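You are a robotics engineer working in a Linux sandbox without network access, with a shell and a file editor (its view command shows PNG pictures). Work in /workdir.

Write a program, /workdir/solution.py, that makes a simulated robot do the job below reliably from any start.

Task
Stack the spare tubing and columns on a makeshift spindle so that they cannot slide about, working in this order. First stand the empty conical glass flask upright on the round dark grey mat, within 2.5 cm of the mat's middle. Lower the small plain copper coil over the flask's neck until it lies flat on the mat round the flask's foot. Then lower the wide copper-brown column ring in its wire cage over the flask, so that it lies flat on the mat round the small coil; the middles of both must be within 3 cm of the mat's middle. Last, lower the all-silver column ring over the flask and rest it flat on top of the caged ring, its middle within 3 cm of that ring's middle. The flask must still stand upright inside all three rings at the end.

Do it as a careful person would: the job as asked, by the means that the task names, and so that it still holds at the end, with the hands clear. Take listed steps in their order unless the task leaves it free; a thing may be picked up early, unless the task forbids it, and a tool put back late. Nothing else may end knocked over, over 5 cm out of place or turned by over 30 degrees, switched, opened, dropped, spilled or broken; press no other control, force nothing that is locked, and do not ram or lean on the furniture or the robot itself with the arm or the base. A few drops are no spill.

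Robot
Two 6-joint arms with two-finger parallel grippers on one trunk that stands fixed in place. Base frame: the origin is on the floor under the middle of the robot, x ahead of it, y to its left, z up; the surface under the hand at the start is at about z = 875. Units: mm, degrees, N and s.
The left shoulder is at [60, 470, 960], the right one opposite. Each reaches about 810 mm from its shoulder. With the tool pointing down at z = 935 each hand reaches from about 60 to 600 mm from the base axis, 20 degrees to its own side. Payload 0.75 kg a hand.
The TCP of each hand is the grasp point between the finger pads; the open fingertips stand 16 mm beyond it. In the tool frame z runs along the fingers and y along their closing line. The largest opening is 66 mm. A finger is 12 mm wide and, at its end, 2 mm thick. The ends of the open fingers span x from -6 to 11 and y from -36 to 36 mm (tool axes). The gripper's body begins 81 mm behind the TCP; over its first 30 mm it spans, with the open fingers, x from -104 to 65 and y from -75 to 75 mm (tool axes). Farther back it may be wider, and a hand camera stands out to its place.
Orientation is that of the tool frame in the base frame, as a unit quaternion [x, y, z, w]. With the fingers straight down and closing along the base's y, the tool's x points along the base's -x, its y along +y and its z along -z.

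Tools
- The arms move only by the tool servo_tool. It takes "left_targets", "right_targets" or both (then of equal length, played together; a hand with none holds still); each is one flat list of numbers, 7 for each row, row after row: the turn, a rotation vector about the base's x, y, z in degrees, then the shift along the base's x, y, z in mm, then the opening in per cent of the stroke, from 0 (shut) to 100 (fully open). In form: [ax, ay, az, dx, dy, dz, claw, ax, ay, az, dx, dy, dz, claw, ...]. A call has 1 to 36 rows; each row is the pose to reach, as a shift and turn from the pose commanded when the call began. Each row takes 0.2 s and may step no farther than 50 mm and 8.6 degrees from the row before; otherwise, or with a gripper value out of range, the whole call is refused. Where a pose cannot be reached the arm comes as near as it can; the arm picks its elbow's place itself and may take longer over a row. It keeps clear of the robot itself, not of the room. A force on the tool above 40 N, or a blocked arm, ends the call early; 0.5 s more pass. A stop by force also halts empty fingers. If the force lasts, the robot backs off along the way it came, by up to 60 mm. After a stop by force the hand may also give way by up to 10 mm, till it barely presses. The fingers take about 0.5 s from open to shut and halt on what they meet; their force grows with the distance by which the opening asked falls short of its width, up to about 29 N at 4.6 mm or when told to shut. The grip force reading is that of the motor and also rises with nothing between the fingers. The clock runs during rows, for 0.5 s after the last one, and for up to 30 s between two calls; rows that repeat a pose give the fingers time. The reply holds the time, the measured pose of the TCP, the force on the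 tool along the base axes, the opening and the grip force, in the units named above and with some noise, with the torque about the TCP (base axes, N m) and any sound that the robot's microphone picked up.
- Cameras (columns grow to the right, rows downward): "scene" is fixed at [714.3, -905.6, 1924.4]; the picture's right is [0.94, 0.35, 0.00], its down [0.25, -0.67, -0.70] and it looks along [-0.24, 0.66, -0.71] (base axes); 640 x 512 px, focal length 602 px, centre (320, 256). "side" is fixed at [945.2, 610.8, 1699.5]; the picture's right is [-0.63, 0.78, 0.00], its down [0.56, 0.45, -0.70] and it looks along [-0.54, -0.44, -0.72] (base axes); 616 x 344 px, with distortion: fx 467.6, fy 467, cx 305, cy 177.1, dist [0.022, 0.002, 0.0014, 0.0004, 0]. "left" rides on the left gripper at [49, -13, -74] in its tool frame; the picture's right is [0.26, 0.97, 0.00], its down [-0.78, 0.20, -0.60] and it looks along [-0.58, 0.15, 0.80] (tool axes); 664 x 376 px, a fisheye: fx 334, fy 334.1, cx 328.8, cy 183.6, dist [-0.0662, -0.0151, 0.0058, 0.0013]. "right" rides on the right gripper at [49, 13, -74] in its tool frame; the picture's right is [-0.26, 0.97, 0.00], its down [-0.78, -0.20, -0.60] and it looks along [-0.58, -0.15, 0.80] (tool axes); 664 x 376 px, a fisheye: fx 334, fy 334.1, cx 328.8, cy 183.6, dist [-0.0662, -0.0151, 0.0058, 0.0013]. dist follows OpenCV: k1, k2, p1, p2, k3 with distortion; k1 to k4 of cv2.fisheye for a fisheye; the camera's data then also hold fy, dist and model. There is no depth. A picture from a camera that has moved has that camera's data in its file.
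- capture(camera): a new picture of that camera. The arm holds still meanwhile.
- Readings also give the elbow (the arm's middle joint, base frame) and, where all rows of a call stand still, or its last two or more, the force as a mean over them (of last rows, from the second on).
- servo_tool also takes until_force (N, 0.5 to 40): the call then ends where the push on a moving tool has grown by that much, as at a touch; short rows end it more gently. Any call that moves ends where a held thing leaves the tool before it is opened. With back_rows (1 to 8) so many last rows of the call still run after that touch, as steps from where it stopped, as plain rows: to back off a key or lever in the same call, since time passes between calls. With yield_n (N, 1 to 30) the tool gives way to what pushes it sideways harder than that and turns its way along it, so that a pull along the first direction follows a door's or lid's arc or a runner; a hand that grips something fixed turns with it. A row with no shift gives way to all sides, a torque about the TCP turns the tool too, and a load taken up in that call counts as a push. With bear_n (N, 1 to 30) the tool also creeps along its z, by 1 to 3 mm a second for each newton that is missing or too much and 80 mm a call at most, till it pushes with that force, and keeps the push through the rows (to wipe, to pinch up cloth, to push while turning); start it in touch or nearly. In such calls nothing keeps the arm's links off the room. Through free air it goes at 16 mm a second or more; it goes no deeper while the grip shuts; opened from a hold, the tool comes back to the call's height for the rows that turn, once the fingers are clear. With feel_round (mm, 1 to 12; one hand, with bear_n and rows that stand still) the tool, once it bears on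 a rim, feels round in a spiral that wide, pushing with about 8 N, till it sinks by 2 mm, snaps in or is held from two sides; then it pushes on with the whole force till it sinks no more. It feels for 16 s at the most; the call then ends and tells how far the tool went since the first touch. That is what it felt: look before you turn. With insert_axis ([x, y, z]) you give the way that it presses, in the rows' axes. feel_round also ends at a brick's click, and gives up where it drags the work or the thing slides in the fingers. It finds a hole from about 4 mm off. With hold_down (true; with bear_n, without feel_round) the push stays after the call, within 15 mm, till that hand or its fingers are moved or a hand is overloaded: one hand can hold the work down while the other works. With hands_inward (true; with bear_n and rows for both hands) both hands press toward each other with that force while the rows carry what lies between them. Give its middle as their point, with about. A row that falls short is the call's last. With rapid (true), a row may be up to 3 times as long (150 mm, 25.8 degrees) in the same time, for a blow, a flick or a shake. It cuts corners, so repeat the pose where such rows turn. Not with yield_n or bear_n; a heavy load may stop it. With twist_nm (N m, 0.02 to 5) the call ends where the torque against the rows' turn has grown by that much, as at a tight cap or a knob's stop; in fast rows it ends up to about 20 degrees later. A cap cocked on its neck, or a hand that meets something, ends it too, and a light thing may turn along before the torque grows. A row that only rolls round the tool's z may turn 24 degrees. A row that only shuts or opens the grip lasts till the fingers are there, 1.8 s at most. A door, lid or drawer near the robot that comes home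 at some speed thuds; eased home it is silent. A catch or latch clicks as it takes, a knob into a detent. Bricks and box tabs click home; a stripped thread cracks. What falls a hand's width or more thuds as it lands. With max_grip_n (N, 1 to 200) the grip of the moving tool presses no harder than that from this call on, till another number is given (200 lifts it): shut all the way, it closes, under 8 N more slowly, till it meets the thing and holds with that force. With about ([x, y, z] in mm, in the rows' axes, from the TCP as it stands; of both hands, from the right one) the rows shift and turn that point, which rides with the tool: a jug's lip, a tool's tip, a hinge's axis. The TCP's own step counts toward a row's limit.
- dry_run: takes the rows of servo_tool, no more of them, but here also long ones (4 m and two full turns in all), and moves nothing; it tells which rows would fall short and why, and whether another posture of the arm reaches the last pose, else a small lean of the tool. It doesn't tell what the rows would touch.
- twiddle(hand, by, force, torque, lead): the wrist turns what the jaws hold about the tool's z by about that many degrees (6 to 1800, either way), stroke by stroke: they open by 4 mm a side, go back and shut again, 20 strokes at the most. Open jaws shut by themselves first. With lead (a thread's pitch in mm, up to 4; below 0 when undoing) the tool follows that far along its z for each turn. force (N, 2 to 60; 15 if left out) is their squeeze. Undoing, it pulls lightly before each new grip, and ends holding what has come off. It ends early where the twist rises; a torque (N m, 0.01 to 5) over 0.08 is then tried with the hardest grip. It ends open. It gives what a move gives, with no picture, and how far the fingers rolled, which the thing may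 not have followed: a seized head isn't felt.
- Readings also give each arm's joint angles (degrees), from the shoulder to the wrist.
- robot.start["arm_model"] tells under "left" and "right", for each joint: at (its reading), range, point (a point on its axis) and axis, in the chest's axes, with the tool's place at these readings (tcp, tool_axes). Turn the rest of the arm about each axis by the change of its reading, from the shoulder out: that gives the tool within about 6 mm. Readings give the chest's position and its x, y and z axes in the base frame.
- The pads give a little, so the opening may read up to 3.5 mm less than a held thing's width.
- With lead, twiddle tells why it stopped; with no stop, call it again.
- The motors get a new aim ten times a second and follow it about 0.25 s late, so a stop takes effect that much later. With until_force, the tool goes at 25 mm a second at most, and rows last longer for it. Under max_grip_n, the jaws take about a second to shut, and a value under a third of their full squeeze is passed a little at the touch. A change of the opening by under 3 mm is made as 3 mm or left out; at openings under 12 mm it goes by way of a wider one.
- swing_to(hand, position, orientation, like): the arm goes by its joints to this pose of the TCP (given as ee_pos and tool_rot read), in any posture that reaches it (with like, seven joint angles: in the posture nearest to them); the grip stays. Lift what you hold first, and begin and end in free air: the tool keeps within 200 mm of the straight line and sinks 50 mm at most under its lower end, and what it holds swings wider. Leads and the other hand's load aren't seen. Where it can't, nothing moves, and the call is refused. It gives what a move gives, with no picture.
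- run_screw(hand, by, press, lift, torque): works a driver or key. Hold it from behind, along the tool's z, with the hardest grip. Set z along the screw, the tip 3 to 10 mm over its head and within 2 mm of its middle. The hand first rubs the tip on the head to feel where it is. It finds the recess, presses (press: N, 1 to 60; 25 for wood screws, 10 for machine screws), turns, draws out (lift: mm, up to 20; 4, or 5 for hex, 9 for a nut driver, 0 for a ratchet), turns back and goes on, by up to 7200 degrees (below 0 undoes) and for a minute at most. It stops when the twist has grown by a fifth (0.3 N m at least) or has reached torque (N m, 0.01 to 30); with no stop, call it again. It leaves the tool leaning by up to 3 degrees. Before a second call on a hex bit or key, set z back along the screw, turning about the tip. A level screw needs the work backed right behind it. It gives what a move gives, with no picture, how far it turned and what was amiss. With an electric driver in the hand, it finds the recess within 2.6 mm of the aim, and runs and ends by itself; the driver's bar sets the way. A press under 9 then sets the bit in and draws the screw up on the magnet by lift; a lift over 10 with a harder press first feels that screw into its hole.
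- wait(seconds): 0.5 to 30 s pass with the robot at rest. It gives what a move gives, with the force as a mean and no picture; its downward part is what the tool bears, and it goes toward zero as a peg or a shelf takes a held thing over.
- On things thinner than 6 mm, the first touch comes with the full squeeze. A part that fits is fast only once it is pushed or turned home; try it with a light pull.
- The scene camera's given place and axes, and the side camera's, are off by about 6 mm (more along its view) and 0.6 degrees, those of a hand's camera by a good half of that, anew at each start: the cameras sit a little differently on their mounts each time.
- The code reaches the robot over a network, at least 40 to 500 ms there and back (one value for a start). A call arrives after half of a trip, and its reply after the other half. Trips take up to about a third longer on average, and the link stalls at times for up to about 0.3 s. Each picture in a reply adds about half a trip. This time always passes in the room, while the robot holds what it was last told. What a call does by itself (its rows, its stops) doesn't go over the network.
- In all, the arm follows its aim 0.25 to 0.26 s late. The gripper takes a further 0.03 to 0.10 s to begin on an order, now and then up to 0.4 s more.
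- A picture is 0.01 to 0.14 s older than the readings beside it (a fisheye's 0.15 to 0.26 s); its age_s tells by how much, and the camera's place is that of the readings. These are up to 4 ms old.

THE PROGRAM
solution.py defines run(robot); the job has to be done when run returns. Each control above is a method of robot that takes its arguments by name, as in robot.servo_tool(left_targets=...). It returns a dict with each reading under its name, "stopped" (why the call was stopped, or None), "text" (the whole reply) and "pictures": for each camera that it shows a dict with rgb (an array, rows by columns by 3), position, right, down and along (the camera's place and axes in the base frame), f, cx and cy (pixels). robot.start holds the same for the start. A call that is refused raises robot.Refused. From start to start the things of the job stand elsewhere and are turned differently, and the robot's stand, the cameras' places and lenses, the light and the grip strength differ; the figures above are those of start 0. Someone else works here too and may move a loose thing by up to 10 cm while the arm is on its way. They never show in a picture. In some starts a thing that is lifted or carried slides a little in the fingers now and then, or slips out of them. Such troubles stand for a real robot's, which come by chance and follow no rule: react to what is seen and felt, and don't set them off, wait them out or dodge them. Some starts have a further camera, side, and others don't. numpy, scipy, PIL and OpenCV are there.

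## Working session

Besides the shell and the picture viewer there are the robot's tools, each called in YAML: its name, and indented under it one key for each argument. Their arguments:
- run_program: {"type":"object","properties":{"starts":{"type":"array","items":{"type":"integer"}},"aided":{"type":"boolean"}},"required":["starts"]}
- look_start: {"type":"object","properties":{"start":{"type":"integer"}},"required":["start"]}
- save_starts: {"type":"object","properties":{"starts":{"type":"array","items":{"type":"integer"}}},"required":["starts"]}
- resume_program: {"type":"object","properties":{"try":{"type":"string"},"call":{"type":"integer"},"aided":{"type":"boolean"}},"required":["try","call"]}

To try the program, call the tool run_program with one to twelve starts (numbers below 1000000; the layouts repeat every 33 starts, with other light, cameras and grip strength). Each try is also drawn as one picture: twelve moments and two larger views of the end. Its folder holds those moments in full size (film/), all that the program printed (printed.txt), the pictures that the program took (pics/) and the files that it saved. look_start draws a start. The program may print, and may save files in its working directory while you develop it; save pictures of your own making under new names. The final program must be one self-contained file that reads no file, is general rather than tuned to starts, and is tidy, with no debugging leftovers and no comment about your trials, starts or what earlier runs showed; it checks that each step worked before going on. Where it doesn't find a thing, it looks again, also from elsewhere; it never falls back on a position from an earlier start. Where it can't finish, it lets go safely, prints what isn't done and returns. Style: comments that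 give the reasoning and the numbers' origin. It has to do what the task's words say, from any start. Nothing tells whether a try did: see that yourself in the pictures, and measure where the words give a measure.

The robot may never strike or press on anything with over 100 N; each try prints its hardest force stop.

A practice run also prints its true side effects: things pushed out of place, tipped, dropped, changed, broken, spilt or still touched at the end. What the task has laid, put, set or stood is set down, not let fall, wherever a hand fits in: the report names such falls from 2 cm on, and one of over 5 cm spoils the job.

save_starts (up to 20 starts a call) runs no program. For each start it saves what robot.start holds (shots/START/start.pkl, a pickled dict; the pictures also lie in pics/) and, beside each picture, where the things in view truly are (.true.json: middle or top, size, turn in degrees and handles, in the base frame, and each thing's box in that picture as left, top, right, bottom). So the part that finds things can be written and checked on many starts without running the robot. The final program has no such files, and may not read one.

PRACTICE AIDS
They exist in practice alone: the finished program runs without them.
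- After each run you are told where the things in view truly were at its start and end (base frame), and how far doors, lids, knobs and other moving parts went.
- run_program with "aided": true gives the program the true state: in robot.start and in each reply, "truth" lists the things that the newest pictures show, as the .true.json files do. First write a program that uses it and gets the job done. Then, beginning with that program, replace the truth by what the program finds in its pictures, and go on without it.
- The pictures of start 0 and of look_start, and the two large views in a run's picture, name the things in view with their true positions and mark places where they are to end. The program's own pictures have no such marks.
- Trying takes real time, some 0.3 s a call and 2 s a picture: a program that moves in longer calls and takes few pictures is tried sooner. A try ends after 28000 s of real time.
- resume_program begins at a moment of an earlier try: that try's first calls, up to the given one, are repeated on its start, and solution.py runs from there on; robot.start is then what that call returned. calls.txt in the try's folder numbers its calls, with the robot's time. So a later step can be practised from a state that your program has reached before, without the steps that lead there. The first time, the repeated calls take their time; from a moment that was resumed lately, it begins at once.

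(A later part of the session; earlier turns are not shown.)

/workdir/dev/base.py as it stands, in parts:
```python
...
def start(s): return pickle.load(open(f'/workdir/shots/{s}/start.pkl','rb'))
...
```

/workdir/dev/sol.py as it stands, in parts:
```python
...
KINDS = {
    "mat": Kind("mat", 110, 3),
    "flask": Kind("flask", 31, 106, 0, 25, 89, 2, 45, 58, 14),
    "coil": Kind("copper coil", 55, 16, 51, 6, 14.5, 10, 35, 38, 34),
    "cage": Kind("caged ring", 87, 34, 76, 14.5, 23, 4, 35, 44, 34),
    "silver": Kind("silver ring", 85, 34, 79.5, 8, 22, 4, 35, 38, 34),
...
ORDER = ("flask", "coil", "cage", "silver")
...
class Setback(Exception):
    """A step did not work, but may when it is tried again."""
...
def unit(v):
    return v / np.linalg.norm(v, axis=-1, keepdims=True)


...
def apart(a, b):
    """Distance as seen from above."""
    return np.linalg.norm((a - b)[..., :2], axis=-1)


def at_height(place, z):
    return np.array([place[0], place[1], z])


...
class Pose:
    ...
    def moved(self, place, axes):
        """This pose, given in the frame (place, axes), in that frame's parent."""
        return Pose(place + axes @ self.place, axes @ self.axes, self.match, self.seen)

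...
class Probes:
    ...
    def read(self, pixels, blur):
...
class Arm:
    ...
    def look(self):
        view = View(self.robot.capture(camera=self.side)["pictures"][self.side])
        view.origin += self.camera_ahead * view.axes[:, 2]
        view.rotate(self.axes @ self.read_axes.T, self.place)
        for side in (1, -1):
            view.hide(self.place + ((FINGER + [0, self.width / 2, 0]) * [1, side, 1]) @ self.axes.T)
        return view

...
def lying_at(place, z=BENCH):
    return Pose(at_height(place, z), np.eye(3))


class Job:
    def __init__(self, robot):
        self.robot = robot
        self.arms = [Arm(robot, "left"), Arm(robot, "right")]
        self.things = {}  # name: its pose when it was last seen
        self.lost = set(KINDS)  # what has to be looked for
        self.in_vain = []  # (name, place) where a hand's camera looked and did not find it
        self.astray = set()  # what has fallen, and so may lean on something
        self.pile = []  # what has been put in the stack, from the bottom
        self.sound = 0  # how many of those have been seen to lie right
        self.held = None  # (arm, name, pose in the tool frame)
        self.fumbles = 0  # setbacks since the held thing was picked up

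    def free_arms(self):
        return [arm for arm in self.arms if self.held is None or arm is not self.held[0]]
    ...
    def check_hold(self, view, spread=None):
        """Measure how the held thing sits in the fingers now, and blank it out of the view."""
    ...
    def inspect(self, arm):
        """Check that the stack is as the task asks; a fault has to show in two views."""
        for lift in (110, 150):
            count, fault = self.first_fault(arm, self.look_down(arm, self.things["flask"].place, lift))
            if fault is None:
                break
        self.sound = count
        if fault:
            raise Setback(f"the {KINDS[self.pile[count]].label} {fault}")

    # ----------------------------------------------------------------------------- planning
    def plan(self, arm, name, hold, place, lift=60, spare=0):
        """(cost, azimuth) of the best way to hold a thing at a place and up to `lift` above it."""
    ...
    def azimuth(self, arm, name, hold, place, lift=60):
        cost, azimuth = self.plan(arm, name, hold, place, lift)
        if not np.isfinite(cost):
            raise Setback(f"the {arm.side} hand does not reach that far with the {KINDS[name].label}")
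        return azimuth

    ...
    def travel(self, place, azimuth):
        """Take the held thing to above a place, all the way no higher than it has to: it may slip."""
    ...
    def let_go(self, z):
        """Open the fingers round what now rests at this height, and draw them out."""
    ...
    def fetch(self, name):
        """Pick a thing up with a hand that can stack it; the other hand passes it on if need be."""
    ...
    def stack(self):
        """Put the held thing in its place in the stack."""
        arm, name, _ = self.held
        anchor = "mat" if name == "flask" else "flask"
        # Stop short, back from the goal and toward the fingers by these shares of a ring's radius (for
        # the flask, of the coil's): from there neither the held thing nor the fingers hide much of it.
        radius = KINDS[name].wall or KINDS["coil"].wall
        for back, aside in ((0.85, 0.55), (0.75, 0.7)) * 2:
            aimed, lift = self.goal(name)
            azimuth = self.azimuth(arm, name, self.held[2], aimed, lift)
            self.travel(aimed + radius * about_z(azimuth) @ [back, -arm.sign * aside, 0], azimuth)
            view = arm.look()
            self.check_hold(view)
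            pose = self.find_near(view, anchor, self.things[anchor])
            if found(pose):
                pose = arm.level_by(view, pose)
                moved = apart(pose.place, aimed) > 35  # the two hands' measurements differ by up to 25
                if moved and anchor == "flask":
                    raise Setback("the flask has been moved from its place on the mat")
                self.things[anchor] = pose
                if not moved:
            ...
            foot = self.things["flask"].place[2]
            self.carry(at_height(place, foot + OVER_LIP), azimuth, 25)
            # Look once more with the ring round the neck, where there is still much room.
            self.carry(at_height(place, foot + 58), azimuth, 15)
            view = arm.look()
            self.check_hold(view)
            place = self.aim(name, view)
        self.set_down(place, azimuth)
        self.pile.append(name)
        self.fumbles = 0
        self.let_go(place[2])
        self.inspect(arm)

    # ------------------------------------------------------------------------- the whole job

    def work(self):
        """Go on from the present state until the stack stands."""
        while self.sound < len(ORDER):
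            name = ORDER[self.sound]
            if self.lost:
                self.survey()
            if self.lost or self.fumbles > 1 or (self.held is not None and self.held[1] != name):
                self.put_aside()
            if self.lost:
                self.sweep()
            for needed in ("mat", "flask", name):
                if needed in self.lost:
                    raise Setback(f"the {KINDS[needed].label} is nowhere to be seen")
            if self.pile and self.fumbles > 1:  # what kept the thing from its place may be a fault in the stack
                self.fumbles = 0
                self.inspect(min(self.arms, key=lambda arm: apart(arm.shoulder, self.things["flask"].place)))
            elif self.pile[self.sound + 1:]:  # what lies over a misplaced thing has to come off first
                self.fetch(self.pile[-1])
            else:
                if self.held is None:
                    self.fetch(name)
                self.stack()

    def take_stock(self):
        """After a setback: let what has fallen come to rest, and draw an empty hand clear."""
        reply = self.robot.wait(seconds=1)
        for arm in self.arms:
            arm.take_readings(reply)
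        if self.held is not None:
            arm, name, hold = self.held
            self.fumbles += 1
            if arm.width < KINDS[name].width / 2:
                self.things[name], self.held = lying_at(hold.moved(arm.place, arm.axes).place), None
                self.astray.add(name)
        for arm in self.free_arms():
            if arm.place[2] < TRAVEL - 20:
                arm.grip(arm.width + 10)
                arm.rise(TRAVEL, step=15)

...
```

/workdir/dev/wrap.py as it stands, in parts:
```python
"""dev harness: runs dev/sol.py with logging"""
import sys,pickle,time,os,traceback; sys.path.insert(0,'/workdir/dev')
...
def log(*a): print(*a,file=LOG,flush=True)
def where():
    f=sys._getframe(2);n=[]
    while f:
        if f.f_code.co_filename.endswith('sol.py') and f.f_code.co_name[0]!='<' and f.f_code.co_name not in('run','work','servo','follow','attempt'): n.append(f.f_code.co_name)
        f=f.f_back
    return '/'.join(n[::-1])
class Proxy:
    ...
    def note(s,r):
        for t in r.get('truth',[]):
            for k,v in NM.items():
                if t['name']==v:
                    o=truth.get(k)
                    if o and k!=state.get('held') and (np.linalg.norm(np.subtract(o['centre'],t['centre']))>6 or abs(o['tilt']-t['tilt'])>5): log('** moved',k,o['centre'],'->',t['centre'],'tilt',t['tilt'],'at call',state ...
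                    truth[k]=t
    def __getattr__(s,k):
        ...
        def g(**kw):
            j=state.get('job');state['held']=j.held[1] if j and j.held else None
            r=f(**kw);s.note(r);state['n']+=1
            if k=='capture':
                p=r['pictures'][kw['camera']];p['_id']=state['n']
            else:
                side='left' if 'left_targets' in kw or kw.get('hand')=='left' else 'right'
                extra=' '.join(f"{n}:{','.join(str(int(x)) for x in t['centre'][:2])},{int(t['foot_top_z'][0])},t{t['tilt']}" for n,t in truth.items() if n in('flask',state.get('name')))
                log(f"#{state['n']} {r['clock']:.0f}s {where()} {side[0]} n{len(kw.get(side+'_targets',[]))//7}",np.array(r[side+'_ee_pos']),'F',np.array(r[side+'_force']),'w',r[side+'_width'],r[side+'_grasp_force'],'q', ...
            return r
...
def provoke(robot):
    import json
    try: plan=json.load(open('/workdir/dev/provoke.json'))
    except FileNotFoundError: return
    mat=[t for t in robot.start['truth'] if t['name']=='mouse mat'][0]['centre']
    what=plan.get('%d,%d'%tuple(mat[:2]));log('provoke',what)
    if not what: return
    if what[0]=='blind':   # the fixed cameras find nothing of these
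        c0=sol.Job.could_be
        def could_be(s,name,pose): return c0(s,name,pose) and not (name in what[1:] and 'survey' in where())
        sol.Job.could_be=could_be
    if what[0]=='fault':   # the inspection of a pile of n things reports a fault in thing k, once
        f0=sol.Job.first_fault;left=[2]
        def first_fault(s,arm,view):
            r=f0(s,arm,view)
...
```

```bash
cd /workdir; python - <<'E'
s=open('dev/sol.py').read()
def rep(a,b):
    global s
    assert s.count(a)==1,(a,s.count(a))
    s=s.replace(a,b)
rep('''        self.fumbles = 0  # setbacks since the held thing was picked up
''','''        self.fumbles = 0  # setbacks since the held thing was picked up
        self.shaken = False  # whether the stack has to be looked at before anything more goes on it
''')
rep('''        """Check that the stack is as the task asks; a fault has to show in two views."""
''','''        """Tell what in the stack is not as the task asks, if anything; a fault has to show in two views."""
''')
rep('''        self.sound = count
        if fault:
            raise Setback(f"the {KINDS[self.pile[count]].label} {fault}")
''','''        self.sound = count
        return fault and f"the {KINDS[self.pile[count]].label} {fault}"
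''')
rep('''        self.pile.append(name)
        self.fumbles = 0
        self.let_go(place[2])
        self.inspect(arm)
''','''        self.pile.append(name)
        self.let_go(place[2])
        fault = self.inspect(arm)
        if fault:
            raise Setback(fault)
''')
rep('''        radius = KINDS[name].wall or KINDS["coil"].wall
''','''        radius = KINDS[name].wall or KINDS["coil"].wall
        way = at_height(self.held[2].moved(arm.place, arm.axes).place - self.things["mat"].place, 0)
        if name == "flask" and np.linalg.norm(way) > 180:  # had it slid down, its foot would push the mat along
            brink = self.things["mat"].place + 160 * unit(way)
            self.travel(brink, self.azimuth(arm, name, self.held[2], brink, 30))
            self.check_hold(arm.look())
''')
rep('''            if self.lost or self.fumbles > 1 or (self.held is not None and self.held[1] != name):
''','''            if self.lost or self.shaken or (self.held is not None and self.held[1] != name):
''')
rep('''            if self.pile and self.fumbles > 1:  # what kept the thing from its place may be a fault in the stack
                self.fumbles = 0
                self.inspect(min(self.arms, key=lambda arm: apart(arm.shoulder, self.things["flask"].place)))
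            elif self.pile[self.sound + 1:]:  # what lies over a misplaced thing has to come off first
                self.fetch(self.pile[-1])
            else:
''','''            # What has fallen on or near the mat, and what lies over a misplaced thing, has to go first.
            in_the_way = self.pile[self.sound + 1:] + [
                other for other in ORDER if other in self.astray - self.lost - {name}
                and apart(self.things[other].place, self.things["mat"].place) < 250]
            if self.shaken:
                if self.pile:
                    self.inspect(min(self.arms, key=lambda arm: apart(arm.shoulder, self.things["flask"].place)))
                self.shaken = False
            elif in_the_way:
                self.fetch(in_the_way[-1])
                self.shaken = True
            else:
''')
rep('''            self.fumbles += 1
            if arm.width < KINDS[name].width / 2:
                self.things[name], self.held = lying_at(hold.moved(arm.place, arm.axes).place), None
                self.astray.add(name)
''','''            self.fumbles += 1
            if arm.width < KINDS[name].width / 2:
                self.things[name], self.held = lying_at(hold.moved(arm.place, arm.axes).place), None
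                self.astray.add(name)
            # A fall may upset the stack, and a fault in it may be what keeps a thing from its place.
            self.shaken |= self.held is None or self.fumbles > 1
''')
open('dev/sol.py','w').write(s)

s=open('dev/wrap.py').read()
rep('''            r=f(**kw);s.note(r);state['n']+=1
''','''            d=DROP.get(state['held']) if k=='servo_tool' else None
            if d and where().endswith(d[0]):
                d[1]-=1
            if d and d[1]==0:
                del DROP[state['held']]
                key=[x for x in kw if x.endswith('_targets')][0];rows=np.reshape(kw[key],(-1,7)).copy()
                i=max(0,len(rows)-2-d[2]);rows=rows[:i+2];rows[i:,6]=min(100,(j.held[0].width+26)/.66)
                f(**{key:rows.ravel().tolist()});r=f(**{key:[0.0]*21});r['stopped']='injected drop';state['n']+=1
            else: r=f(**kw)
            s.note(r);state['n']+=1
''')
rep('''FITS=[]
''','''FITS=[];DROP={}
''')
rep('''    what=plan.get('%d,%d'%tuple(mat[:2]));log('provoke',what)
''','''    if 'drop' in plan:   # open the fingers at some row near the stack: (call, its number, rows before its end)
        rng=np.random.default_rng([plan['salt'],int(mat[0]),int(abs(mat[1])),int(robot.start['pictures']['scene']['rgb'].sum())%9973])
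        for n in plan['drop']:
            u=rng.random()
            DROP[n]=(['stack/travel',1,int(rng.integers(0,6))] if u<.6 or n=='flask' else ['stack/carry/settle/move',1,int(rng.integers(0,3))] if u<.85 else ['stack/carry/settle/move',2,int(rng.integers(0,4))])
        log('!! plan',DROP)
    what=plan.get('%d,%d'%tuple(mat[:2]));log('provoke',what)
''')
open('dev/wrap.py','w').write(s)
E
echo '{"drop":["coil","cage","silver"],"salt":1}' > dev/provoke.json; grep -h "stack/" runs/018_start46/log.txt | awk '{print $3}' | grep stack | sort | uniq -c; grep -h "first_fault.* mat " runs/01[368]*/log.txt | awk '{for(i=1;i<=NF;i++) if($i=="m") printf "%s/%s ", $(i+1), $(i+3)}' | fold -w 200
```

```text
      6 stack/carry/settle/move
      4 stack/inspect/look_down/move
      4 stack/let_go/grip
      4 stack/let_go/move
      4 stack/let_go/rise/move
      4 stack/set_down/carry/settle/move
     18 stack/set_down/feel_down/move
      5 stack/travel
0.51/0.78 0.50/0.77 0.24/0.75 0.09/0.42 0.49/0.80 0.52/0.80 0.48/0.42 0.49/0.25 0.48/0.77 0.47/0.83 0.42/0.68 0.16/0.43 0.51/0.75 0.49/0.78 0.47/0.72 0.19/0.32 0.48/0.78 0.49/0.75 0.44/0.72 0.16/0.29 
0.50/0.78 0.48/0.77 0.49/0.72 0.13/0.43 0.49/0.81 0.48/0.83 0.44/0.76 0.12/0.38 0.53/0.74 0.51/0.70 0.19/0.76 0.15/0.40 0.44/0.76 0.44/0.75 0.42/0.50 0.13/0.39 0.53/0.79 0.49/0.76 0.50/0.79 0.16/0.29 
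0.52/0.73 0.52/0.73 0.17/0.76 0.07/0.48 0.49/0.81 0.49/0.85 0.42/0.74 0.54/0.24 0.48/0.78 0.47/0.75 0.36/0.68 0.05/0.17 0.52/0.78 0.53/0.79 0.45/0.57 0.15/0.38 0.06/0.48 0.44/0.77 0.53/0.78 0.46/0.43 
0.14/0.45 0.52/0.77 0.53/0.75 0.31/0.73 0.13/0.33 0.52/0.75 0.52/0.78 0.48/0.67 0.32/0.12 0.51/0.78 0.51/0.78 0.19/0.74 0.17/0.22 0.46/0.79 0.44/0.77 0.36/0.67 0.11/0.38 0.50/0.78 0.46/0.85 0.45/1.00 
0.39/0.88 0.40/1.00 0.50/0.78 0.50/0.79 0.44/0.70 0.16/0.43 0.47/0.78 0.47/0.81 0.44/0.71 0.10/0.32 
```

run_program:
  starts: [49,50,51,52,53,54]
  aided: true

```text
start 49: the program ran to its end; ended at 376 s after 219 calls; force stops 0; side effects: gc e column was dropped, not set down; capillary column was let fall 12 cm into its place; picture: runs/019_start49/film.png
truly, at the start (base frame, mm): conical flask middle [467.0, 98.0, 928.0], turned -19.0 degrees; mouse mat middle [390.0, -50.0, 876.0], turned -90.0 degrees; tubing coil middle [344.0, 126.0, 883.0], turned -15.0 degrees; capillary column middle [396.0, 349.0, 892.0], turned -41.0 degrees; packed column middle [402.0, -438.0, 892.0], turned 139.0 degrees; crimp cap middle [580.0, -130.0, 958.0], turned -90.0 degrees; autosampler vial middle [568.0, -25.0, 896.0], turned -90.0 degrees; centrifuge tube middle [594.0, 208.0, 938.0], turned -90.0 degrees; crimp cap middle [580.0, -170.0, 958.0], turned -90.0 degrees; headspace vial middle [580.0, -130.0, 918.0], turned -90.0 degrees; autosampler vial middle [568.0, 41.0, 896.0], turned -90.0 degrees; autosampler vial middle [568.0, 85.0, 896.0], turned -90.0 degrees; headspace vial middle [580.0, -170.0, 918.0], turned -90.0 degrees; crimp cap middle [580.0, -210.0, 958.0], turned -90.0 degrees; centrifuge tube middle [594.0, 312.0, 938.0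], turned -90.0 degrees; vial rack middle [590.0, 30.0, 885.0], turned -90.0 degrees
truly, at the end (base frame, mm): conical flask middle [395.0, -49.0, 931.0], turned -67.0 degrees; mouse mat middle [390.0, -52.0, 876.0], turned -90.0 degrees; tubing coil middle [389.0, -49.0, 886.0], turned -40.0 degrees; capillary column middle [391.0, -57.0, 895.0], turned -128.0 degrees; packed column middle [390.0, -59.0, 929.0], turned -120.0 degrees; crimping ram middle [630.0, -410.0, 1028.0], slid to -0.0 (shut 0.0, open 45.0); crimping press lever middle [633.0, -455.0, 1242.0], turned to -0.0 degrees (shut 0.0, open 65.0); vortex mixer speed dial middle [595.0, 508.0, 911.0], turned to 0.0 degrees (shut 0.0, open 240.0); marker pen middle [555.0, 610.0, 884.0], turned -86.0 degrees; centrifuge tube middle [594.0, 312.0, 938.0], turned -90.0 degrees; crimp cap middle [580.0, -210.0, 958.0], turned -90.0 degrees; block heater heat dial middle [564.0, 718.0, 917.0], turned to 0.0 degrees (shut 0.0, open 270.0); centrifuge tube middle [646.0, 312.0, 938.0], turned -90.0 degrees; sample reader scan key middle [593.0, -668.0, 898.0], slid to -0.0 (shut 0.0, open 2.0); vortex mixer cup middle [700.0, 480.0, 973.0], slid to -0.0 (shut 0.0, open 3.0); headspace vial middle [580.0, -210.0, 918.0], turned -90.0 degrees
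truly, parts that move: crimping ram slides from 0 (shut) to 45 (open) mm: -0 at the start, -0 to -0 on the way, -0 at the end; crimping press lever turns from 0 (shut) to 65 (open) degrees: -0 at the start, -0 to -0 on the way, -0 at the end; vortex mixer speed dial turns from 0 (shut) to 240 (open) degrees: 0 at the start, 0 to 0 on the way, 0 at the end; block heater power switch turns from 0 (shut) to 20 (open) degrees: -0 at the start, -0 to -0 on the way, -0 at the end; sample prep upper drawer slides from 0 (shut) to 360 (open) mm: 0 at the start, 0 to 0 on the way, 0 at the end; block heater heat dial turns from 0 (shut) to 270 (open) degrees: 0 at the start, 0 to 0 on the way, 0 at the end; vortex mixer cup slides from 0 (shut) to 3 (open) mm: -0 at the start, -0 to -0 on the way, -0 at the end; sample reader scan key slides from 0 (shut) to 2 (open) mm: -0 at the start, -0 to -0 on the way, -0 at the end
Setback: the left arm was stopped: injected drop
Setback: the left arm was stopped: injected drop
Setback: the right arm was stopped: injected drop
The stack stands.

start 50: the program ran to its end; ended at 535 s after 293 calls; force stops 0; side effects: gc e column was dropped, not set down; gc c column was dropped, not set down; capillary column was let fall 11 cm into its place; packed column was let fall 11 cm into its place; picture: runs/019_start50/film.png
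truly, at the start (base frame, mm): conical flask middle [473.0, 179.0, 928.0], turned 160.0 degrees; mouse mat middle [402.0, -51.0, 876.0], turned -90.0 degrees; tubing coil middle [297.0, 190.0, 883.0], turned 3.0 degrees; capillary column middle [336.0, 455.0, 892.0], turned 92.0 degrees; packed column middle [432.0, -420.0, 892.0], turned -140.0 degrees; centrifuge tube middle [594.0, 312.0, 938.0], turned -90.0 degrees; centrifuge tube middle [594.0, 208.0, 938.0], turned -90.0 degrees; crimp cap middle [580.0, -130.0, 958.0], turned -90.0 degrees; autosampler vial middle [568.0, -25.0, 896.0], turned -90.0 degrees; centrifuge tube middle [646.0, 312.0, 938.0], turned -90.0 degrees; tube rack middle [620.0, 260.0, 905.0], turned -90.0 degrees; crimp cap middle [580.0, -170.0, 958.0], turned -90.0 degrees; autosampler vial middle [568.0, 41.0, 896.0], turned -90.0 degrees; headspace vial middle [580.0, -130.0, 918.0], turned -90.0 degrees; vortex mixer speed dial middle [595.0, 508.0, 911.0], turned to 0.0 degrees (shut 0.0, open 240.0); centrifuge tube middle [646.0, 208.0, 938.0], turned -90.0 degrees
truly, at the end (base frame, mm): conical flask middle [426.0, -63.0, 931.0], turned 126.0 degrees; mouse mat middle [404.0, -59.0, 876.0], turned -88.0 degrees; tubing coil middle [420.0, -74.0, 886.0], turned 129.0 degrees; capillary column middle [419.0, -75.0, 895.0], turned -14.0 degrees; packed column middle [388.0, -168.0, 917.0], turned -77.0 degrees; crimping ram middle [630.0, -410.0, 1028.0], slid to -0.0 (shut 0.0, open 45.0); vortex mixer speed dial middle [595.0, 508.0, 911.0], turned to 0.0 degrees (shut 0.0, open 240.0); crimping press lever middle [633.0, -455.0, 1242.0], turned to -0.0 degrees (shut 0.0, open 65.0); marker pen middle [555.0, 610.0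, 884.0], turned -86.0 degrees; centrifuge tube middle [594.0, 312.0, 938.0], turned -90.0 degrees; block heater power switch middle [574.0, 670.0, 919.0], turned to -0.0 degrees (shut 0.0, open 20.0); sample reader scan key middle [593.0, -668.0, 898.0], slid to -0.0 (shut 0.0, open 2.0); block heater heat dial middle [564.0, 718.0, 917.0], turned to 0.0 degrees (shut 0.0, open 270.0); crimp cap middle [580.0, -210.0, 958.0], turned -90.0 degrees; centrifuge tube middle [646.0, 312.0, 938.0], turned -90.0 degrees; vortex mixer cup middle [700.0, 480.0, 973.0], slid to -0.0 (shut 0.0, open 3.0)
truly, parts that move: vortex mixer speed dial turns from 0 (shut) to 240 (open) degrees: 0 at the start, 0 to 0 on the way, 0 at the end; crimping ram slides from 0 (shut) to 45 (open) mm: -0 at the start, -0 to -0 on the way, -0 at the end; crimping press lever turns from 0 (shut) to 65 (open) degrees: -0 at the start, -0 to -0 on the way, -0 at the end; sample prep upper drawer slides from 0 (shut) to 360 (open) mm: 0 at the start, 0 to 0 on the way, 0 at the end; block heater power switch turns from 0 (shut) to 20 (open) degrees: -0 at the start, -0 to -0 on the way, -0 at the end; vortex mixer cup slides from 0 (shut) to 3 (open) mm: -0 at the start, -0 to -0 on the way, -0 at the end; sample reader scan key slides from 0 (shut) to 2 (open) mm: -0 at the start, -0 to -0 on the way, -0 at the end; block heater heat dial turns from 0 (shut) to 270 (open) degrees: 0 at the start, 0 to 0 on the way, 0 at the end
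Setback: the left arm was stopped: injected drop
Setback: the copper coil is not under the hand
Setback: the left arm was stopped: injected drop
Setback: the right arm was stopped: injected drop
Setback: the silver ring is not under the hand
Setback: the right hand stays 27 mm short of its aim
Setback: the fingers shut to 0 mm, which is not the silver ring
Setback: the silver ring is not under the hand
Setback: the silver ring is nowhere to be seen
Setback: the silver ring is nowhere to be seen
Setback: the silver ring is nowhere to be seen
Setback: the silver ring is nowhere to be seen
Not done, or not seen to be right: silver ring

start 51: the program ran to its end; ended at 465 s after 256 calls; force stops 0; side effects: tubing coil was dropped, not set down; gc e column was dropped, not set down; gc c column was dropped, not set down; packed column was let fall 10 cm into its place; picture: runs/019_start51/film.png
truly, at the start (base frame, mm): conical flask middle [498.0, 135.0, 928.0], turned 40.0 degrees; mouse mat middle [366.0, -48.0, 876.0], turned 178.0 degrees; tubing coil middle [362.0, 160.0, 883.0], turned 82.0 degrees; capillary column middle [347.0, 391.0, 892.0], turned 54.0 degrees; packed column middle [405.0, -288.0, 892.0], turned 90.0 degrees; centrifuge tube middle [594.0, 208.0, 938.0], turned -90.0 degrees; centrifuge tube middle [594.0, 312.0, 938.0], turned -90.0 degrees; autosampler vial middle [568.0, 85.0, 896.0], turned -90.0 degrees; tube rack middle [620.0, 260.0, 905.0], turned -90.0 degrees; centrifuge tube middle [646.0, 208.0, 938.0], turned -90.0 degrees; autosampler vial middle [568.0, -25.0, 896.0], turned -90.0 degrees; crimp cap middle [580.0, -130.0, 958.0], turned -90.0 degrees; autosampler vial middle [568.0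, 41.0, 896.0], turned -90.0 degrees; centrifuge tube middle [646.0, 312.0, 938.0], turned -90.0 degrees; autosampler vial middle [612.0, 85.0, 896.0], turned -90.0 degrees; crimp cap middle [580.0, -170.0, 958.0], turned -90.0 degrees
truly, at the end (base frame, mm): conical flask middle [356.0, -55.0, 934.0], turned 9.0 degrees; mouse mat middle [366.0, -50.0, 876.0], turned 178.0 degrees; tubing coil middle [358.0, -50.0, 886.0], turned -1.0 degrees; capillary column middle [355.0, -51.0, 895.0], turned -64.0 degrees; packed column middle [316.0, -90.0, 924.0], turned 122.0 degrees; crimping ram middle [630.0, -410.0, 1028.0], slid to -0.0 (shut 0.0, open 45.0); vortex mixer speed dial middle [595.0, 508.0, 911.0], turned to 0.0 degrees (shut 0.0, open 240.0); crimping press lever middle [633.0, -455.0, 1242.0], turned to -0.0 degrees (shut 0.0, open 65.0); marker pen middle [555.0, 610.0, 884.0], turned -86.0 degrees; centrifuge tube middle [594.0, 312.0, 938.0], turned -90.0 degrees; block heater power switch middle [574.0, 670.0, 919.0], turned to -0.0 degrees (shut 0.0, open 20.0); crimp cap middle [580.0, -210.0, 958.0], turned -90.0 degrees; centrifuge tube middle [646.0, 312.0, 938.0], turned -90.0 degrees; block heater heat dial middle [564.0, 718.0, 917.0], turned to 0.0 degrees (shut 0.0, open 270.0); sample reader scan key middle [593.0, -668.0, 898.0], slid to -0.0 (shut 0.0, open 2.0); vortex mixer cup middle [700.0, 480.0, 973.0], slid to -0.0 (shut 0.0, open 3.0)
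truly, parts that move: crimping ram slides from 0 (shut) to 45 (open) mm: -0 at the start, -0 to -0 on the way, -0 at the end; crimping press lever turns from 0 (shut) to 65 (open) degrees: -0 at the start, -0 to -0 on the way, -0 at the end; vortex mixer speed dial turns from 0 (shut) to 240 (open) degrees: 0 at the start, 0 to 0 on the way, 0 at the end; block heater power switch turns from 0 (shut) to 20 (open) degrees: -0 at the start, -0 to -0 on the way, -0 at the end; sample prep upper drawer slides from 0 (shut) to 360 (open) mm: 0 at the start, 0 to 0 on the way, 0 at the end; block heater heat dial turns from 0 (shut) to 270 (open) degrees: 0 at the start, 0 to 0 on the way, 0 at the end; vortex mixer cup slides from 0 (shut) to 3 (open) mm: -0 at the start, -0 to -0 on the way, -0 at the end; sample reader scan key slides from 0 (shut) to 2 (open) mm: -0 at the start, -0 to -0 on the way, -0 at the end
Setback: the left arm was stopped: injected drop
Setback: the left arm was stopped: injected drop
Setback: the caged ring meets something 14 mm above its place
Setback: the left hand does not reach that far with the caged ring
Setback: the right arm was stopped: injected drop
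Setback: the silver ring is not under the hand
Setback: the silver ring is nowhere to be seen
Setback: the silver ring is nowhere to be seen
Setback: the silver ring is nowhere to be seen
Setback: the silver ring is nowhere to be seen
Not done, or not seen to be right: silver ring

start 52: the program ran to its end; ended at 392 s after 220 calls; force stops 0; side effects: gc e column was dropped, not set down; capillary column was let fall 13 cm into its place; picture: runs/019_start52/film.png
truly, at the start (base frame, mm): conical flask middle [456.0, 259.0, 928.0], turned 37.0 degrees; mouse mat middle [397.0, -23.0, 876.0], turned -100.0 degrees; tubing coil middle [323.0, 276.0, 883.0], turned 29.0 degrees; capillary column middle [386.0, 518.0, 892.0], turned 63.0 degrees; packed column middle [328.0, -376.0, 892.0], turned 94.0 degrees; crimping ram middle [630.0, -360.0, 1028.0], slid to -0.0 (shut 0.0, open 45.0); centrifuge tube middle [594.0, 362.0, 938.0], turned -90.0 degrees; centrifuge tube middle [594.0, 258.0, 938.0], turned -90.0 degrees; sample reader scan key middle [593.0, -618.0, 898.0], slid to -0.0 (shut 0.0, open 2.0); centrifuge tube middle [646.0, 362.0, 938.0], turned -90.0 degrees; tube rack middle [620.0, 310.0, 905.0], turned -90.0 degrees; crimping press lever middle [633.0, -405.0, 1242.0], turned to -0.0 degrees (shut 0.0, open 65.0); centrifuge tube middle [646.0, 258.0, 938.0], turned -90.0 degrees; autosampler vial middle [568.0, 135.0, 896.0], turned -90.0 degrees; sample reader middle [665.0, -580.0, 950.0], turned -90.0 degrees; bench cloth middle [377.0, -782.0, 876.0], its own corners [[266.0, -668.0, 876.0], [261.0, -885.0, 877.0], [481.0, -892.0, 876.0], [486.0, -674.0, 877.0]], 100% lying open
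truly, at the end (base frame, mm): conical flask middle [392.0, -21.0, 931.0], turned -41.0 degrees; mouse mat middle [398.0, -22.0, 876.0], turned -99.0 degrees; tubing coil middle [392.0, -22.0, 886.0], turned -84.0 degrees; capillary column middle [390.0, -23.0, 895.0], turned -74.0 degrees; packed column middle [386.0, -24.0, 929.0], turned -141.0 degrees; crimping ram middle [630.0, -360.0, 1028.0], slid to -0.0 (shut 0.0, open 45.0); centrifuge tube middle [594.0, 362.0, 938.0], turned -90.0 degrees; crimping press lever middle [633.0, -405.0, 1242.0], turned to -0.0 degrees (shut 0.0, open 65.0); vortex mixer speed dial middle [595.0, 558.0, 911.0], turned to 0.0 degrees (shut 0.0, open 240.0); sample reader scan key middle [593.0, -618.0, 898.0], slid to -0.0 (shut 0.0, open 2.0); marker pen middle [555.0, 660.0, 884.0], turned -86.0 degrees; centrifuge tube middle [646.0, 362.0, 938.0], turned -90.0 degrees; centrifuge tube middle [594.0, 258.0, 938.0], turned -90.0 degrees; bench cloth middle [377.0, -782.0, 876.0], its own corners [[266.0, -668.0, 876.0], [261.0, -885.0, 877.0], [481.0, -892.0, 876.0], [486.0, -674.0, 877.0]], 100% lying open; tube rack middle [620.0, 310.0, 905.0], turned -90.0 degrees; vortex mixer cup middle [700.0, 530.0, 973.0], slid to -0.0 (shut 0.0, open 3.0)
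truly, parts that move: crimping ram slides from 0 (shut) to 45 (open) mm: -0 at the start, -0 to -0 on the way, -0 at the end; sample reader scan key slides from 0 (shut) to 2 (open) mm: -0 at the start, -0 to -0 on the way, -0 at the end; crimping press lever turns from 0 (shut) to 65 (open) degrees: -0 at the start, -0 to -0 on the way, -0 at the end; vortex mixer speed dial turns from 0 (shut) to 240 (open) degrees: 0 at the start, 0 to 0 on the way, 0 at the end; sample prep upper drawer slides from 0 (shut) to 360 (open) mm: 0 at the start, 0 to 0 on the way, 0 at the end; block heater power switch turns from 0 (shut) to 20 (open) degrees: -0 at the start, -0 to -0 on the way, -0 at the end; block heater heat dial turns from 0 (shut) to 270 (open) degrees: 0 at the start, 0 to 0 on the way, 0 at the end; vortex mixer cup slides from 0 (shut) to 3 (open) mm: -0 at the start, -0 to -0 on the way, -0 at the end
Setback: the left arm was stopped: injected drop
Setback: the caged ring is not under the hand
Setback: the left arm was stopped: injected drop
Setback: the caged ring meets something 10 mm above its place
Setback: the caged ring meets something 8 mm above its place
Setback: the right arm was stopped: injected drop
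The stack stands.

start 53: the program ran to its end; ended at 451 s after 243 calls; force stops 1, the hardest at 40 N; side effects: gc c column was dropped, not set down; gc e column was dropped, not set down; capillary column was let fall 6 cm into its place; packed column was let fall 12 cm into its place; picture: runs/019_start53/film.png
truly, at the start (base frame, mm): conical flask middle [505.0, 214.0, 928.0], turned -71.0 degrees; mouse mat middle [377.0, 0.0, 876.0], turned -87.0 degrees; tubing coil middle [354.0, 215.0, 883.0], turned 1.0 degrees; capillary column middle [331.0, 407.0, 892.0], turned -173.0 degrees; packed column middle [403.0, -230.0, 892.0], turned 96.0 degrees; crimp cap middle [580.0, -80.0, 958.0], turned -90.0 degrees; crimp cap middle [580.0, -120.0, 958.0], turned -90.0 degrees; autosampler vial middle [568.0, 25.0, 896.0], turned -90.0 degrees; headspace vial middle [580.0, -80.0, 918.0], turned -90.0 degrees; crimp cap middle [580.0, -160.0, 958.0], turned -90.0 degrees; headspace vial middle [580.0, -120.0, 918.0], turned -90.0 degrees; autosampler vial middle [568.0, 91.0, 896.0], turned -90.0 degrees; headspace vial middle [580.0, -160.0, 918.0], turned -90.0 degrees; autosampler vial middle [568.0, 135.0, 896.0], turned -90.0 degrees; vial rack middle [590.0, 80.0, 885.0], turned -90.0 degrees; autosampler vial middle [612.0, 25.0, 896.0], turned -90.0 degrees
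truly, at the end (base frame, mm): conical flask middle [376.0, -3.0, 931.0], turned -175.0 degrees; mouse mat middle [375.0, -2.0, 876.0], turned -88.0 degrees; tubing coil middle [367.0, -14.0, 886.0], turned -56.0 degrees; capillary column middle [364.0, -33.0, 903.0], turned 53.0 degrees; packed column middle [314.0, -103.0, 920.0], turned 116.0 degrees; crimping ram middle [630.0, -360.0, 1028.0], slid to -0.0 (shut 0.0, open 45.0); centrifuge tube middle [594.0, 362.0, 938.0], turned -90.0 degrees; crimping press lever middle [633.0, -405.0, 1242.0], turned to -0.0 degrees (shut 0.0, open 65.0); vortex mixer speed dial middle [595.0, 558.0, 911.0], turned to 0.0 degrees (shut 0.0, open 240.0); sample reader scan key middle [593.0, -618.0, 898.0], slid to -0.0 (shut 0.0, open 2.0); marker pen middle [555.0, 660.0, 884.0], turned -86.0 degrees; centrifuge tube middle [646.0, 362.0, 938.0], turned -90.0 degrees; centrifuge tube middle [594.0, 258.0, 938.0], turned -90.0 degrees; bench cloth middle [377.0, -782.0, 876.0], its own corners [[266.0, -668.0, 876.0], [261.0, -885.0, 877.0], [481.0, -892.0, 876.0], [486.0, -674.0, 877.0]], 100% lying open; tube rack middle [620.0, 310.0, 905.0], turned -90.0 degrees; block heater power switch middle [574.0, 720.0, 919.0], turned to -0.0 degrees (shut 0.0, open 20.0)
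truly, parts that move: crimping ram slides from 0 (shut) to 45 (open) mm: -0 at the start, -0 to -0 on the way, -0 at the end; crimping press lever turns from 0 (shut) to 65 (open) degrees: -0 at the start, -0 to -0 on the way, -0 at the end; vortex mixer speed dial turns from 0 (shut) to 240 (open) degrees: 0 at the start, 0 to 0 on the way, 0 at the end; sample prep upper drawer slides from 0 (shut) to 360 (open) mm: 0 at the start, 0 to 0 on the way, 0 at the end; block heater power switch turns from 0 (shut) to 20 (open) degrees: -0 at the start, -0 to -0 on the way, -0 at the end; vortex mixer cup slides from 0 (shut) to 3 (open) mm: -0 at the start, -0 to -0 on the way, -0 at the end; sample reader scan key slides from 0 (shut) to 2 (open) mm: -0 at the start, -0 to -0 on the way, -0 at the end; sample prep lower drawer slides from 0 (shut) to 360 (open) mm: 0 at the start, 0 to 0 on the way, 0 at the end
Setback: the left arm was stopped: injected drop
Setback: the left arm was stopped: stopped in row 5 (left hand): the held thing left the tool; the commanded pose is now the measured one
Setback: the left arm was stopped: injected drop
Setback: the right arm was stopped: injected drop
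Setback: the silver ring is not under the hand
Setback: the right hand stays 12 mm short of its aim
Setback: the right arm was stopped: stopped in row 5 (right hand): the force on the tool passed its limit at 40 N (the readings are from after the stop); the commanded pose is now the measured one
Setback: the right hand stays 28 mm short of its aim
Setback: the silver ring is not under the hand
Setback: the right hand stays 28 mm short of its aim
Setback: the right hand stays 29 mm short of its aim
Not done, or not seen to be right: silver ring

start 54: the program ran to its end; ended at 365 s after 201 calls; force stops 0; side effects: gc c column was dropped, not set down; tubing coil was dropped, not set down; gc e column was dropped, not set down; tubing coil was let fall 6 cm into its place; capillary column was let fall 6 cm into its place; packed column was let fall 7 cm into its place; picture: runs/019_start54/film.png
truly, at the start (base frame, mm): conical flask middle [490.0, 167.0, 928.0], turned 4.0 degrees; mouse mat middle [405.0, -74.0, 876.0], turned -94.0 degrees; tubing coil middle [336.0, 117.0, 883.0], turned -134.0 degrees; capillary column middle [436.0, 326.0, 892.0], turned 80.0 degrees; packed column middle [346.0, -412.0, 892.0], turned -109.0 degrees; centrifuge tube middle [594.0, 208.0, 938.0], turned -90.0 degrees; centrifuge tube middle [594.0, 312.0, 938.0], turned -90.0 degrees; autosampler vial middle [568.0, 85.0, 896.0], turned -90.0 degrees; centrifuge tube middle [646.0, 208.0, 938.0], turned -90.0 degrees; tube rack middle [620.0, 260.0, 905.0], turned -90.0 degrees; autosampler vial middle [568.0, 41.0, 896.0], turned -90.0 degrees; crimp cap middle [580.0, -130.0, 958.0], turned -90.0 degrees; centrifuge tube middle [646.0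, 312.0, 938.0], turned -90.0 degrees; crimp cap middle [580.0, -170.0, 958.0], turned -90.0 degrees; autosampler vial middle [612.0, 85.0, 896.0], turned -90.0 degrees; headspace vial middle [580.0, -130.0, 918.0], turned -90.0 degrees
truly, at the end (base frame, mm): conical flask middle [405.0, -65.0, 931.0], turned -18.0 degrees; mouse mat middle [406.0, -68.0, 876.0], turned -94.0 degrees; tubing coil middle [399.0, -65.0, 886.0], turned -143.0 degrees; capillary column middle [397.0, -63.0, 895.0], turned 6.0 degrees; packed column middle [399.0, -66.0, 929.0], turned -4.0 degrees; crimping ram middle [630.0, -410.0, 1028.0], slid to -0.0 (shut 0.0, open 45.0); crimping press lever middle [633.0, -455.0, 1242.0], turned to -0.0 degrees (shut 0.0, open 65.0); vortex mixer speed dial middle [595.0, 508.0, 911.0], turned to 0.0 degrees (shut 0.0, open 240.0); marker pen middle [555.0, 610.0, 884.0], turned -86.0 degrees; centrifuge tube middle [594.0, 312.0, 938.0], turned -90.0 degrees; sample reader scan key middle [593.0, -668.0, 898.0], slid to -0.0 (shut 0.0, open 2.0); block heater heat dial middle [564.0, 718.0, 917.0], turned to 0.0 degrees (shut 0.0, open 270.0); centrifuge tube middle [646.0, 312.0, 938.0], turned -90.0 degrees; crimp cap middle [580.0, -210.0, 958.0], turned -90.0 degrees; vortex mixer cup middle [700.0, 480.0, 973.0], slid to -0.0 (shut 0.0, open 3.0); centrifuge tube middle [594.0, 208.0, 938.0], turned -90.0 degrees
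truly, parts that move: crimping ram slides from 0 (shut) to 45 (open) mm: -0 at the start, -0 to -0 on the way, -0 at the end; crimping press lever turns from 0 (shut) to 65 (open) degrees: -0 at the start, -0 to -0 on the way, -0 at the end; vortex mixer speed dial turns from 0 (shut) to 240 (open) degrees: 0 at the start, 0 to 0 on the way, 0 at the end; block heater power switch turns from 0 (shut) to 20 (open) degrees: -0 at the start, -0 to -0 on the way, -0 at the end; sample prep upper drawer slides from 0 (shut) to 360 (open) mm: 0 at the start, 0 to 0 on the way, 0 at the end; block heater heat dial turns from 0 (shut) to 270 (open) degrees: 0 at the start, 0 to 0 on the way, 0 at the end; vortex mixer cup slides from 0 (shut) to 3 (open) mm: -0 at the start, -0 to -0 on the way, -0 at the end; sample reader scan key slides from 0 (shut) to 2 (open) mm: -0 at the start, -0 to -0 on the way, -0 at the end
Setback: the right arm was stopped: injected drop
Setback: the left arm was stopped: injected drop
Setback: the right arm was stopped: injected drop
Setback: the right hand stays 28 mm short of its aim
Setback: the silver ring is not under the hand
The stack stands.
```

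```bash
cd /workdir; python dev/rs.py 019 | grep -v "low:" | grep -v "nowhere" | cut -c1-170; grep -h "^#.*injected" runs/019*/log.txt | sed 's/F \[.*injected drop//' | cut -c1-200
```

```text
== 019_start49 ['#219', '376s']
   !! plan {'coil': ['stack/travel', 1, 0], 'cage': ['stack/carry/settle/move', 2, 3], 'silver': ['stack/travel', 1, 2]}
   ** moved flask [389.0, -49.0, 931.0] -> [441.0, -127.0, 931.0] tilt 0 at call 40
   !! stack/travel the left arm was stopped: injected drop
   ** moved coil [351.0, 21.0, 886.0] -> [346.0, 16.0, 886.0] tilt 0 at call 58
   !! stack/carry/settle/move the left arm was stopped: injected drop
   ** moved silver [402.0, -438.0, 892.0] -> [401.0, -432.0, 894.0] tilt 2 at call 184
   !! stack/travel the right arm was stopped: injected drop
   end: flask 6 coil 3 cage 5 silver 2 z [931, 886, 895, 929] tilt [0, 0, 0, 0]
== 019_start50 ['#293', '535s']
   !! plan {'coil': ['stack/carry/settle/move', 1, 1], 'cage': ['stack/carry/settle/move', 2, 3], 'silver': ['stack/travel', 1, 3]}
   ** moved flask [473.0, 179.0, 928.0] -> [484.0, 121.0, 928.0] tilt 0 at call 5
   ** moved flask [485.0, 117.0, 928.0] -> [488.0, 101.0, 928.0] tilt 0 at call 7
   ** moved flask [405.0, -51.0, 931.0] -> [421.0, -68.0, 931.0] tilt 0 at call 47
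   !! stack/carry/settle/move the left arm was stopped: injected drop
   !! fetch/pick/sight/miss the copper coil is not under the hand
   ** moved coil [342.0, 44.0, 885.0] -> [333.0, 38.0, 885.0] tilt 178 at call 71
   ** moved coil [328.0, 82.0, 883.0] -> [327.0, 74.0, 884.0] tilt 179 at call 98
   ** moved cage [336.0, 455.0, 892.0] -> [337.0, 446.0, 892.0] tilt 0 at call 124
   !! stack/carry/settle/move the left arm was stopped: injected drop
   !! stack/travel the right arm was stopped: injected drop
   !! fetch/pick/sight/miss the silver ring is not under the hand
   ** moved flask [423.0, -74.0, 931.0] -> [425.0, -67.0, 931.0] tilt 0 at call 191
   ** moved silver [364.0, -163.0, 916.0] -> [370.0, -159.0, 924.0] tilt 7 at call 191
   !! fetch/pick/settle the right hand stays 27 mm short of its aim
   ** moved silver [370.0, -158.0, 923.0] -> [384.0, -158.0, 917.0] tilt 18 at call 193
   ** moved cage [419.0, -75.0, 895.0] -> [419.0, -77.0, 903.0] tilt 6 at call 202
   !! fetch/pick the fingers shut to 0 mm, which is not the silver ring
   ** moved cage [419.0, -77.0, 903.0] -> [419.0, -75.0, 895.0] tilt 0 at call 204
   !! fetch/pick/sight/miss the silver ring is not under the hand
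   end: flask 22 coil 22 cage 22 silver 98 z [931, 886, 895, 917] tilt [0, 180, 0, 18]
== 019_start51 ['#256', '465s']
   !! plan {'coil': ['stack/travel', 1, 0], 'cage': ['stack/travel', 1, 0], 'silver': ['stack/travel', 1, 1]}
   !! stack/travel the left arm was stopped: injected drop
   !! stack/travel the left arm was stopped: injected drop
   !! stack/set_down the caged ring meets something 14 mm above its place
   !! stack/azimuth the left hand does not reach that far with the caged ring
   ** moved silver [405.0, -288.0, 892.0] -> [402.0, -280.0, 892.0] tilt 0 at call 169
   ** moved flask [361.0, -51.0, 931.0] -> [356.0, -55.0, 934.0] tilt 6 at call 173
   !! stack/travel the right arm was stopped: injected drop
   !! fetch/pick/sight/miss the silver ring is not under the hand
   end: flask 11 coil 8 cage 11 silver 55 z [934, 886, 895, 924] tilt [6, 180, 0, 23]
== 019_start52 ['#220', '392s']
   !! plan {'coil': ['stack/travel', 1, 4], 'cage': ['stack/carry/settle/move', 1, 1], 'silver': ['stack/carry/settle/move', 1, 2]}
   !! stack/travel the left arm was stopped: injected drop
   ** moved coil [351.0, 90.0, 885.0] -> [347.0, 80.0, 886.0] tilt 3 at call 59
   ** moved cage [386.0, 518.0, 892.0] -> [374.0, 444.0, 892.0] tilt 0 at call 80
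   !! fetch/pick/sight/miss the caged ring is not under the hand
   !! stack/carry/settle/move the left arm was stopped: injected drop
   ** moved cage [361.0, -4.0, 904.0] -> [352.0, -6.0, 910.0] tilt 5 at call 117
   !! put_aside/put_on_bench/set_down the caged ring meets something 10 mm above its place
   !! put_aside/put_on_bench/set_down the caged ring meets something 8 mm above its place
   ** moved cage [331.0, -175.0, 894.0] -> [324.0, -171.0, 894.0] tilt 2 at call 150
   ** moved silver [328.0, -376.0, 892.0] -> [328.0, -367.0, 895.0] tilt 2 at call 176
   !! stack/carry/settle/move the right arm was stopped: injected drop
   ** moved silver [372.0, -26.0, 929.0] -> [365.0, -31.0, 930.0] tilt 1 at call 200
   end: flask 6 coil 6 cage 8 silver 4 z [931, 886, 895, 929] tilt [0, 0, 0, 0]
== 019_start53 ['#243', '451s']
   !! plan {'coil': ['stack/travel', 1, 0], 'cage': ['stack/carry/settle/move', 2, 0], 'silver': ['stack/travel', 1, 4]}
   ** moved flask [378.0, -1.0, 931.0] -> [376.0, -22.0, 931.0] tilt 0 at call 42
   !! stack/travel the left arm was stopped: injected drop
   ** moved flask [376.0, -23.0, 931.0] -> [366.0, -18.0, 931.0] tilt 0 at call 60
   !! stack/travel the left arm was stopped: stopped in row 5 (left hand): the held thing left the tool; the commanded pose is now the measured one
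   ** moved cage [321.0, 406.0, 892.0] -> [321.0, 399.0, 892.0] tilt 0 at call 103
   !! stack/carry/settle/move the left arm was stopped: injected drop
   ** moved flask [366.0, -22.0, 931.0] -> [371.0, -15.0, 931.0] tilt 0 at call 155
   !! stack/travel the right arm was stopped: injected drop
   !! fetch/pick/sight/miss the silver ring is not under the hand
   !! fetch/pick/settle the right hand stays 12 mm short of its aim
   ** moved silver [336.0, -114.0, 917.0] -> [336.0, -112.0, 928.0] tilt 1 at call 189
   ** moved silver [336.0, -112.0, 928.0] -> [338.0, -106.0, 939.0] tilt 10 at call 191
   !! fetch/pick/settle/move the right arm was stopped: stopped in row 5 (right hand): the force on the tool passed its limit at 40 N (the readings are from after the sto
   ** moved silver [337.0, -106.0, 937.0] -> [332.0, -103.0, 932.0] tilt 4 at call 193
   ** moved silver [332.0, -103.0, 932.0] -> [325.0, -96.0, 919.0] tilt 19 at call 194
   !! fetch/pick/settle the right hand stays 28 mm short of its aim
   ** moved cage [362.0, -25.0, 897.0] -> [361.0, -29.0, 903.0] tilt 6 at call 204
   ** moved silver [320.0, -103.0, 920.0] -> [327.0, -109.0, 921.0] tilt 21 at call 208
   !! fetch/pick/sight/miss the silver ring is not under the hand
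   ** moved silver [321.0, -111.0, 920.0] -> [329.0, -112.0, 920.0] tilt 20 at call 216
   ** moved silver [329.0, -112.0, 920.0] -> [329.0, -110.0, 927.0] tilt 7 at call 226
   ** moved silver [329.0, -110.0, 927.0] -> [320.0, -100.0, 927.0] tilt 8 at call 228
   !! fetch/pick/settle the right hand stays 28 mm short of its aim
   ** moved silver [320.0, -100.0, 927.0] -> [321.0, -94.0, 929.0] tilt 7 at call 230
   ** moved silver [321.0, -94.0, 929.0] -> [317.0, -92.0, 921.0] tilt 21 at call 231
   !! fetch/pick/settle the right hand stays 29 mm short of its aim
   ** moved cage [363.0, -29.0, 903.0] -> [363.0, -33.0, 913.0] tilt 14 at call 240
   ** moved silver [315.0, -95.0, 921.0] -> [315.0, -104.0, 923.0] tilt 23 at call 240
   ** moved cage [363.0, -33.0, 913.0] -> [364.0, -33.0, 903.0] tilt 7 at call 241
   end: flask 1 coil 14 cage 33 silver 86 z [931, 886, 903, 920] tilt [0, 0, 7, 20]
== 019_start54 ['#201', '365s']
   !! plan {'coil': ['stack/carry/settle/move', 2, 0], 'cage': ['stack/carry/settle/move', 2, 0], 'silver': ['stack/carry/settle/move', 2, 3]}
   ** moved flask [490.0, 167.0, 928.0] -> [427.0, 167.0, 928.0] tilt 0 at call 5
   !! stack/carry/settle/move the right arm was stopped: injected drop
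   !! stack/carry/settle/move the left arm was stopped: injected drop
   ** moved cage [397.0, -65.0, 895.0] -> [386.0, -65.0, 895.0] tilt 0 at call 118
   !! stack/carry/settle/move the right arm was stopped: injected drop
   !! fetch/pick/settle the right hand stays 28 mm short of its aim
   !! fetch/pick/sight/miss the silver ring is not under the hand
   end: flask 3 coil 8 cage 10 silver 4 z [931, 886, 895, 929] tilt [0, 0, 0, 0]
#40 75s stack/travel l n14 [ 373.1   33.6 1027.1]  flask:441,-127,878,t0 coil:352,21,878,t0 
#142 241s stack/carry/settle/move l n5 [400.2  23.  994.1]  flask:393,-52,878,t0 cage:386,-48,878,t0 
#188 323s stack/travel r n28 [ 304.7 -160.4 1044.3]  flask:394,-51,878,t0 silver:322,-127,870,t18 
#47 77s stack/carry/settle/move l n3 [ 408.8    1.9 1016.4]  flask:421,-68,878,t0 coil:342,44,875,t178 
#132 217s stack/carry/settle/move l n6 [430.9   2.6 981.7]  flask:423,-73,878,t0 cage:417,-73,878,t0 
#175 292s stack/travel r n26 [ 333.  -206.  1042.2]  flask:423,-74,878,t0 silver:364,-163,865,t17 
#43 71s stack/travel l n17 [ 356.5   33.4 1034.3]  flask:361,-50,878,t0 coil:303,83,875,t178 
#90 151s stack/travel l n31 [ 320.8  119.8 1038.7]  flask:361,-51,878,t0 cage:241,57,808,t33 
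#173 294s stack/travel r n20 [ 262.4 -141.  1039. ]  flask:356,-55,877,t6 silver:316,-90,869,t23 
#42 80s stack/travel l n23 [ 359.4  106.5 1033.7]  flask:393,-25,878,t0 coil:351,90,874,t2 
#101 193s stack/carry/settle/move l n4 [ 401.4   47.7 1024.3]  flask:391,-22,878,t0 cage:361,-4,871,t8 
#182 332s stack/carry/settle/move r n5 [ 381.8 -101.6 1023.7]  flask:391,-21,878,t0 silver:372,-26,912,t0 
#42 79s stack/travel l n18 [ 350.1   77.9 1029.9]  flask:376,-22,878,t0 coil:352,69,878,t0 
#111 205s stack/carry/settle/move l n6 [376.4  52.  969.8]  flask:366,-22,878,t0 cage:359,-18,878,t0 
#155 278s stack/travel r n20 [ 292.4 -165.2 1051.9]  flask:371,-15,878,t0 silver:336,-114,865,t18 
#52 102s stack/carry/settle/move r n6 [ 410.4 -135.4  950.9]  flask:404,-74,878,t0 coil:399,-79,878,t0 
#104 187s stack/carry/settle/move l n6 [411.3  -0.4 961.6]  flask:404,-67,878,t0 cage:397,-65,878,t0 
#149 272s stack/carry/settle/move r n6 [ 373.5 -150.1  980.8]  flask:404,-67,878,t0 silver:397,-67,912,t0 
```

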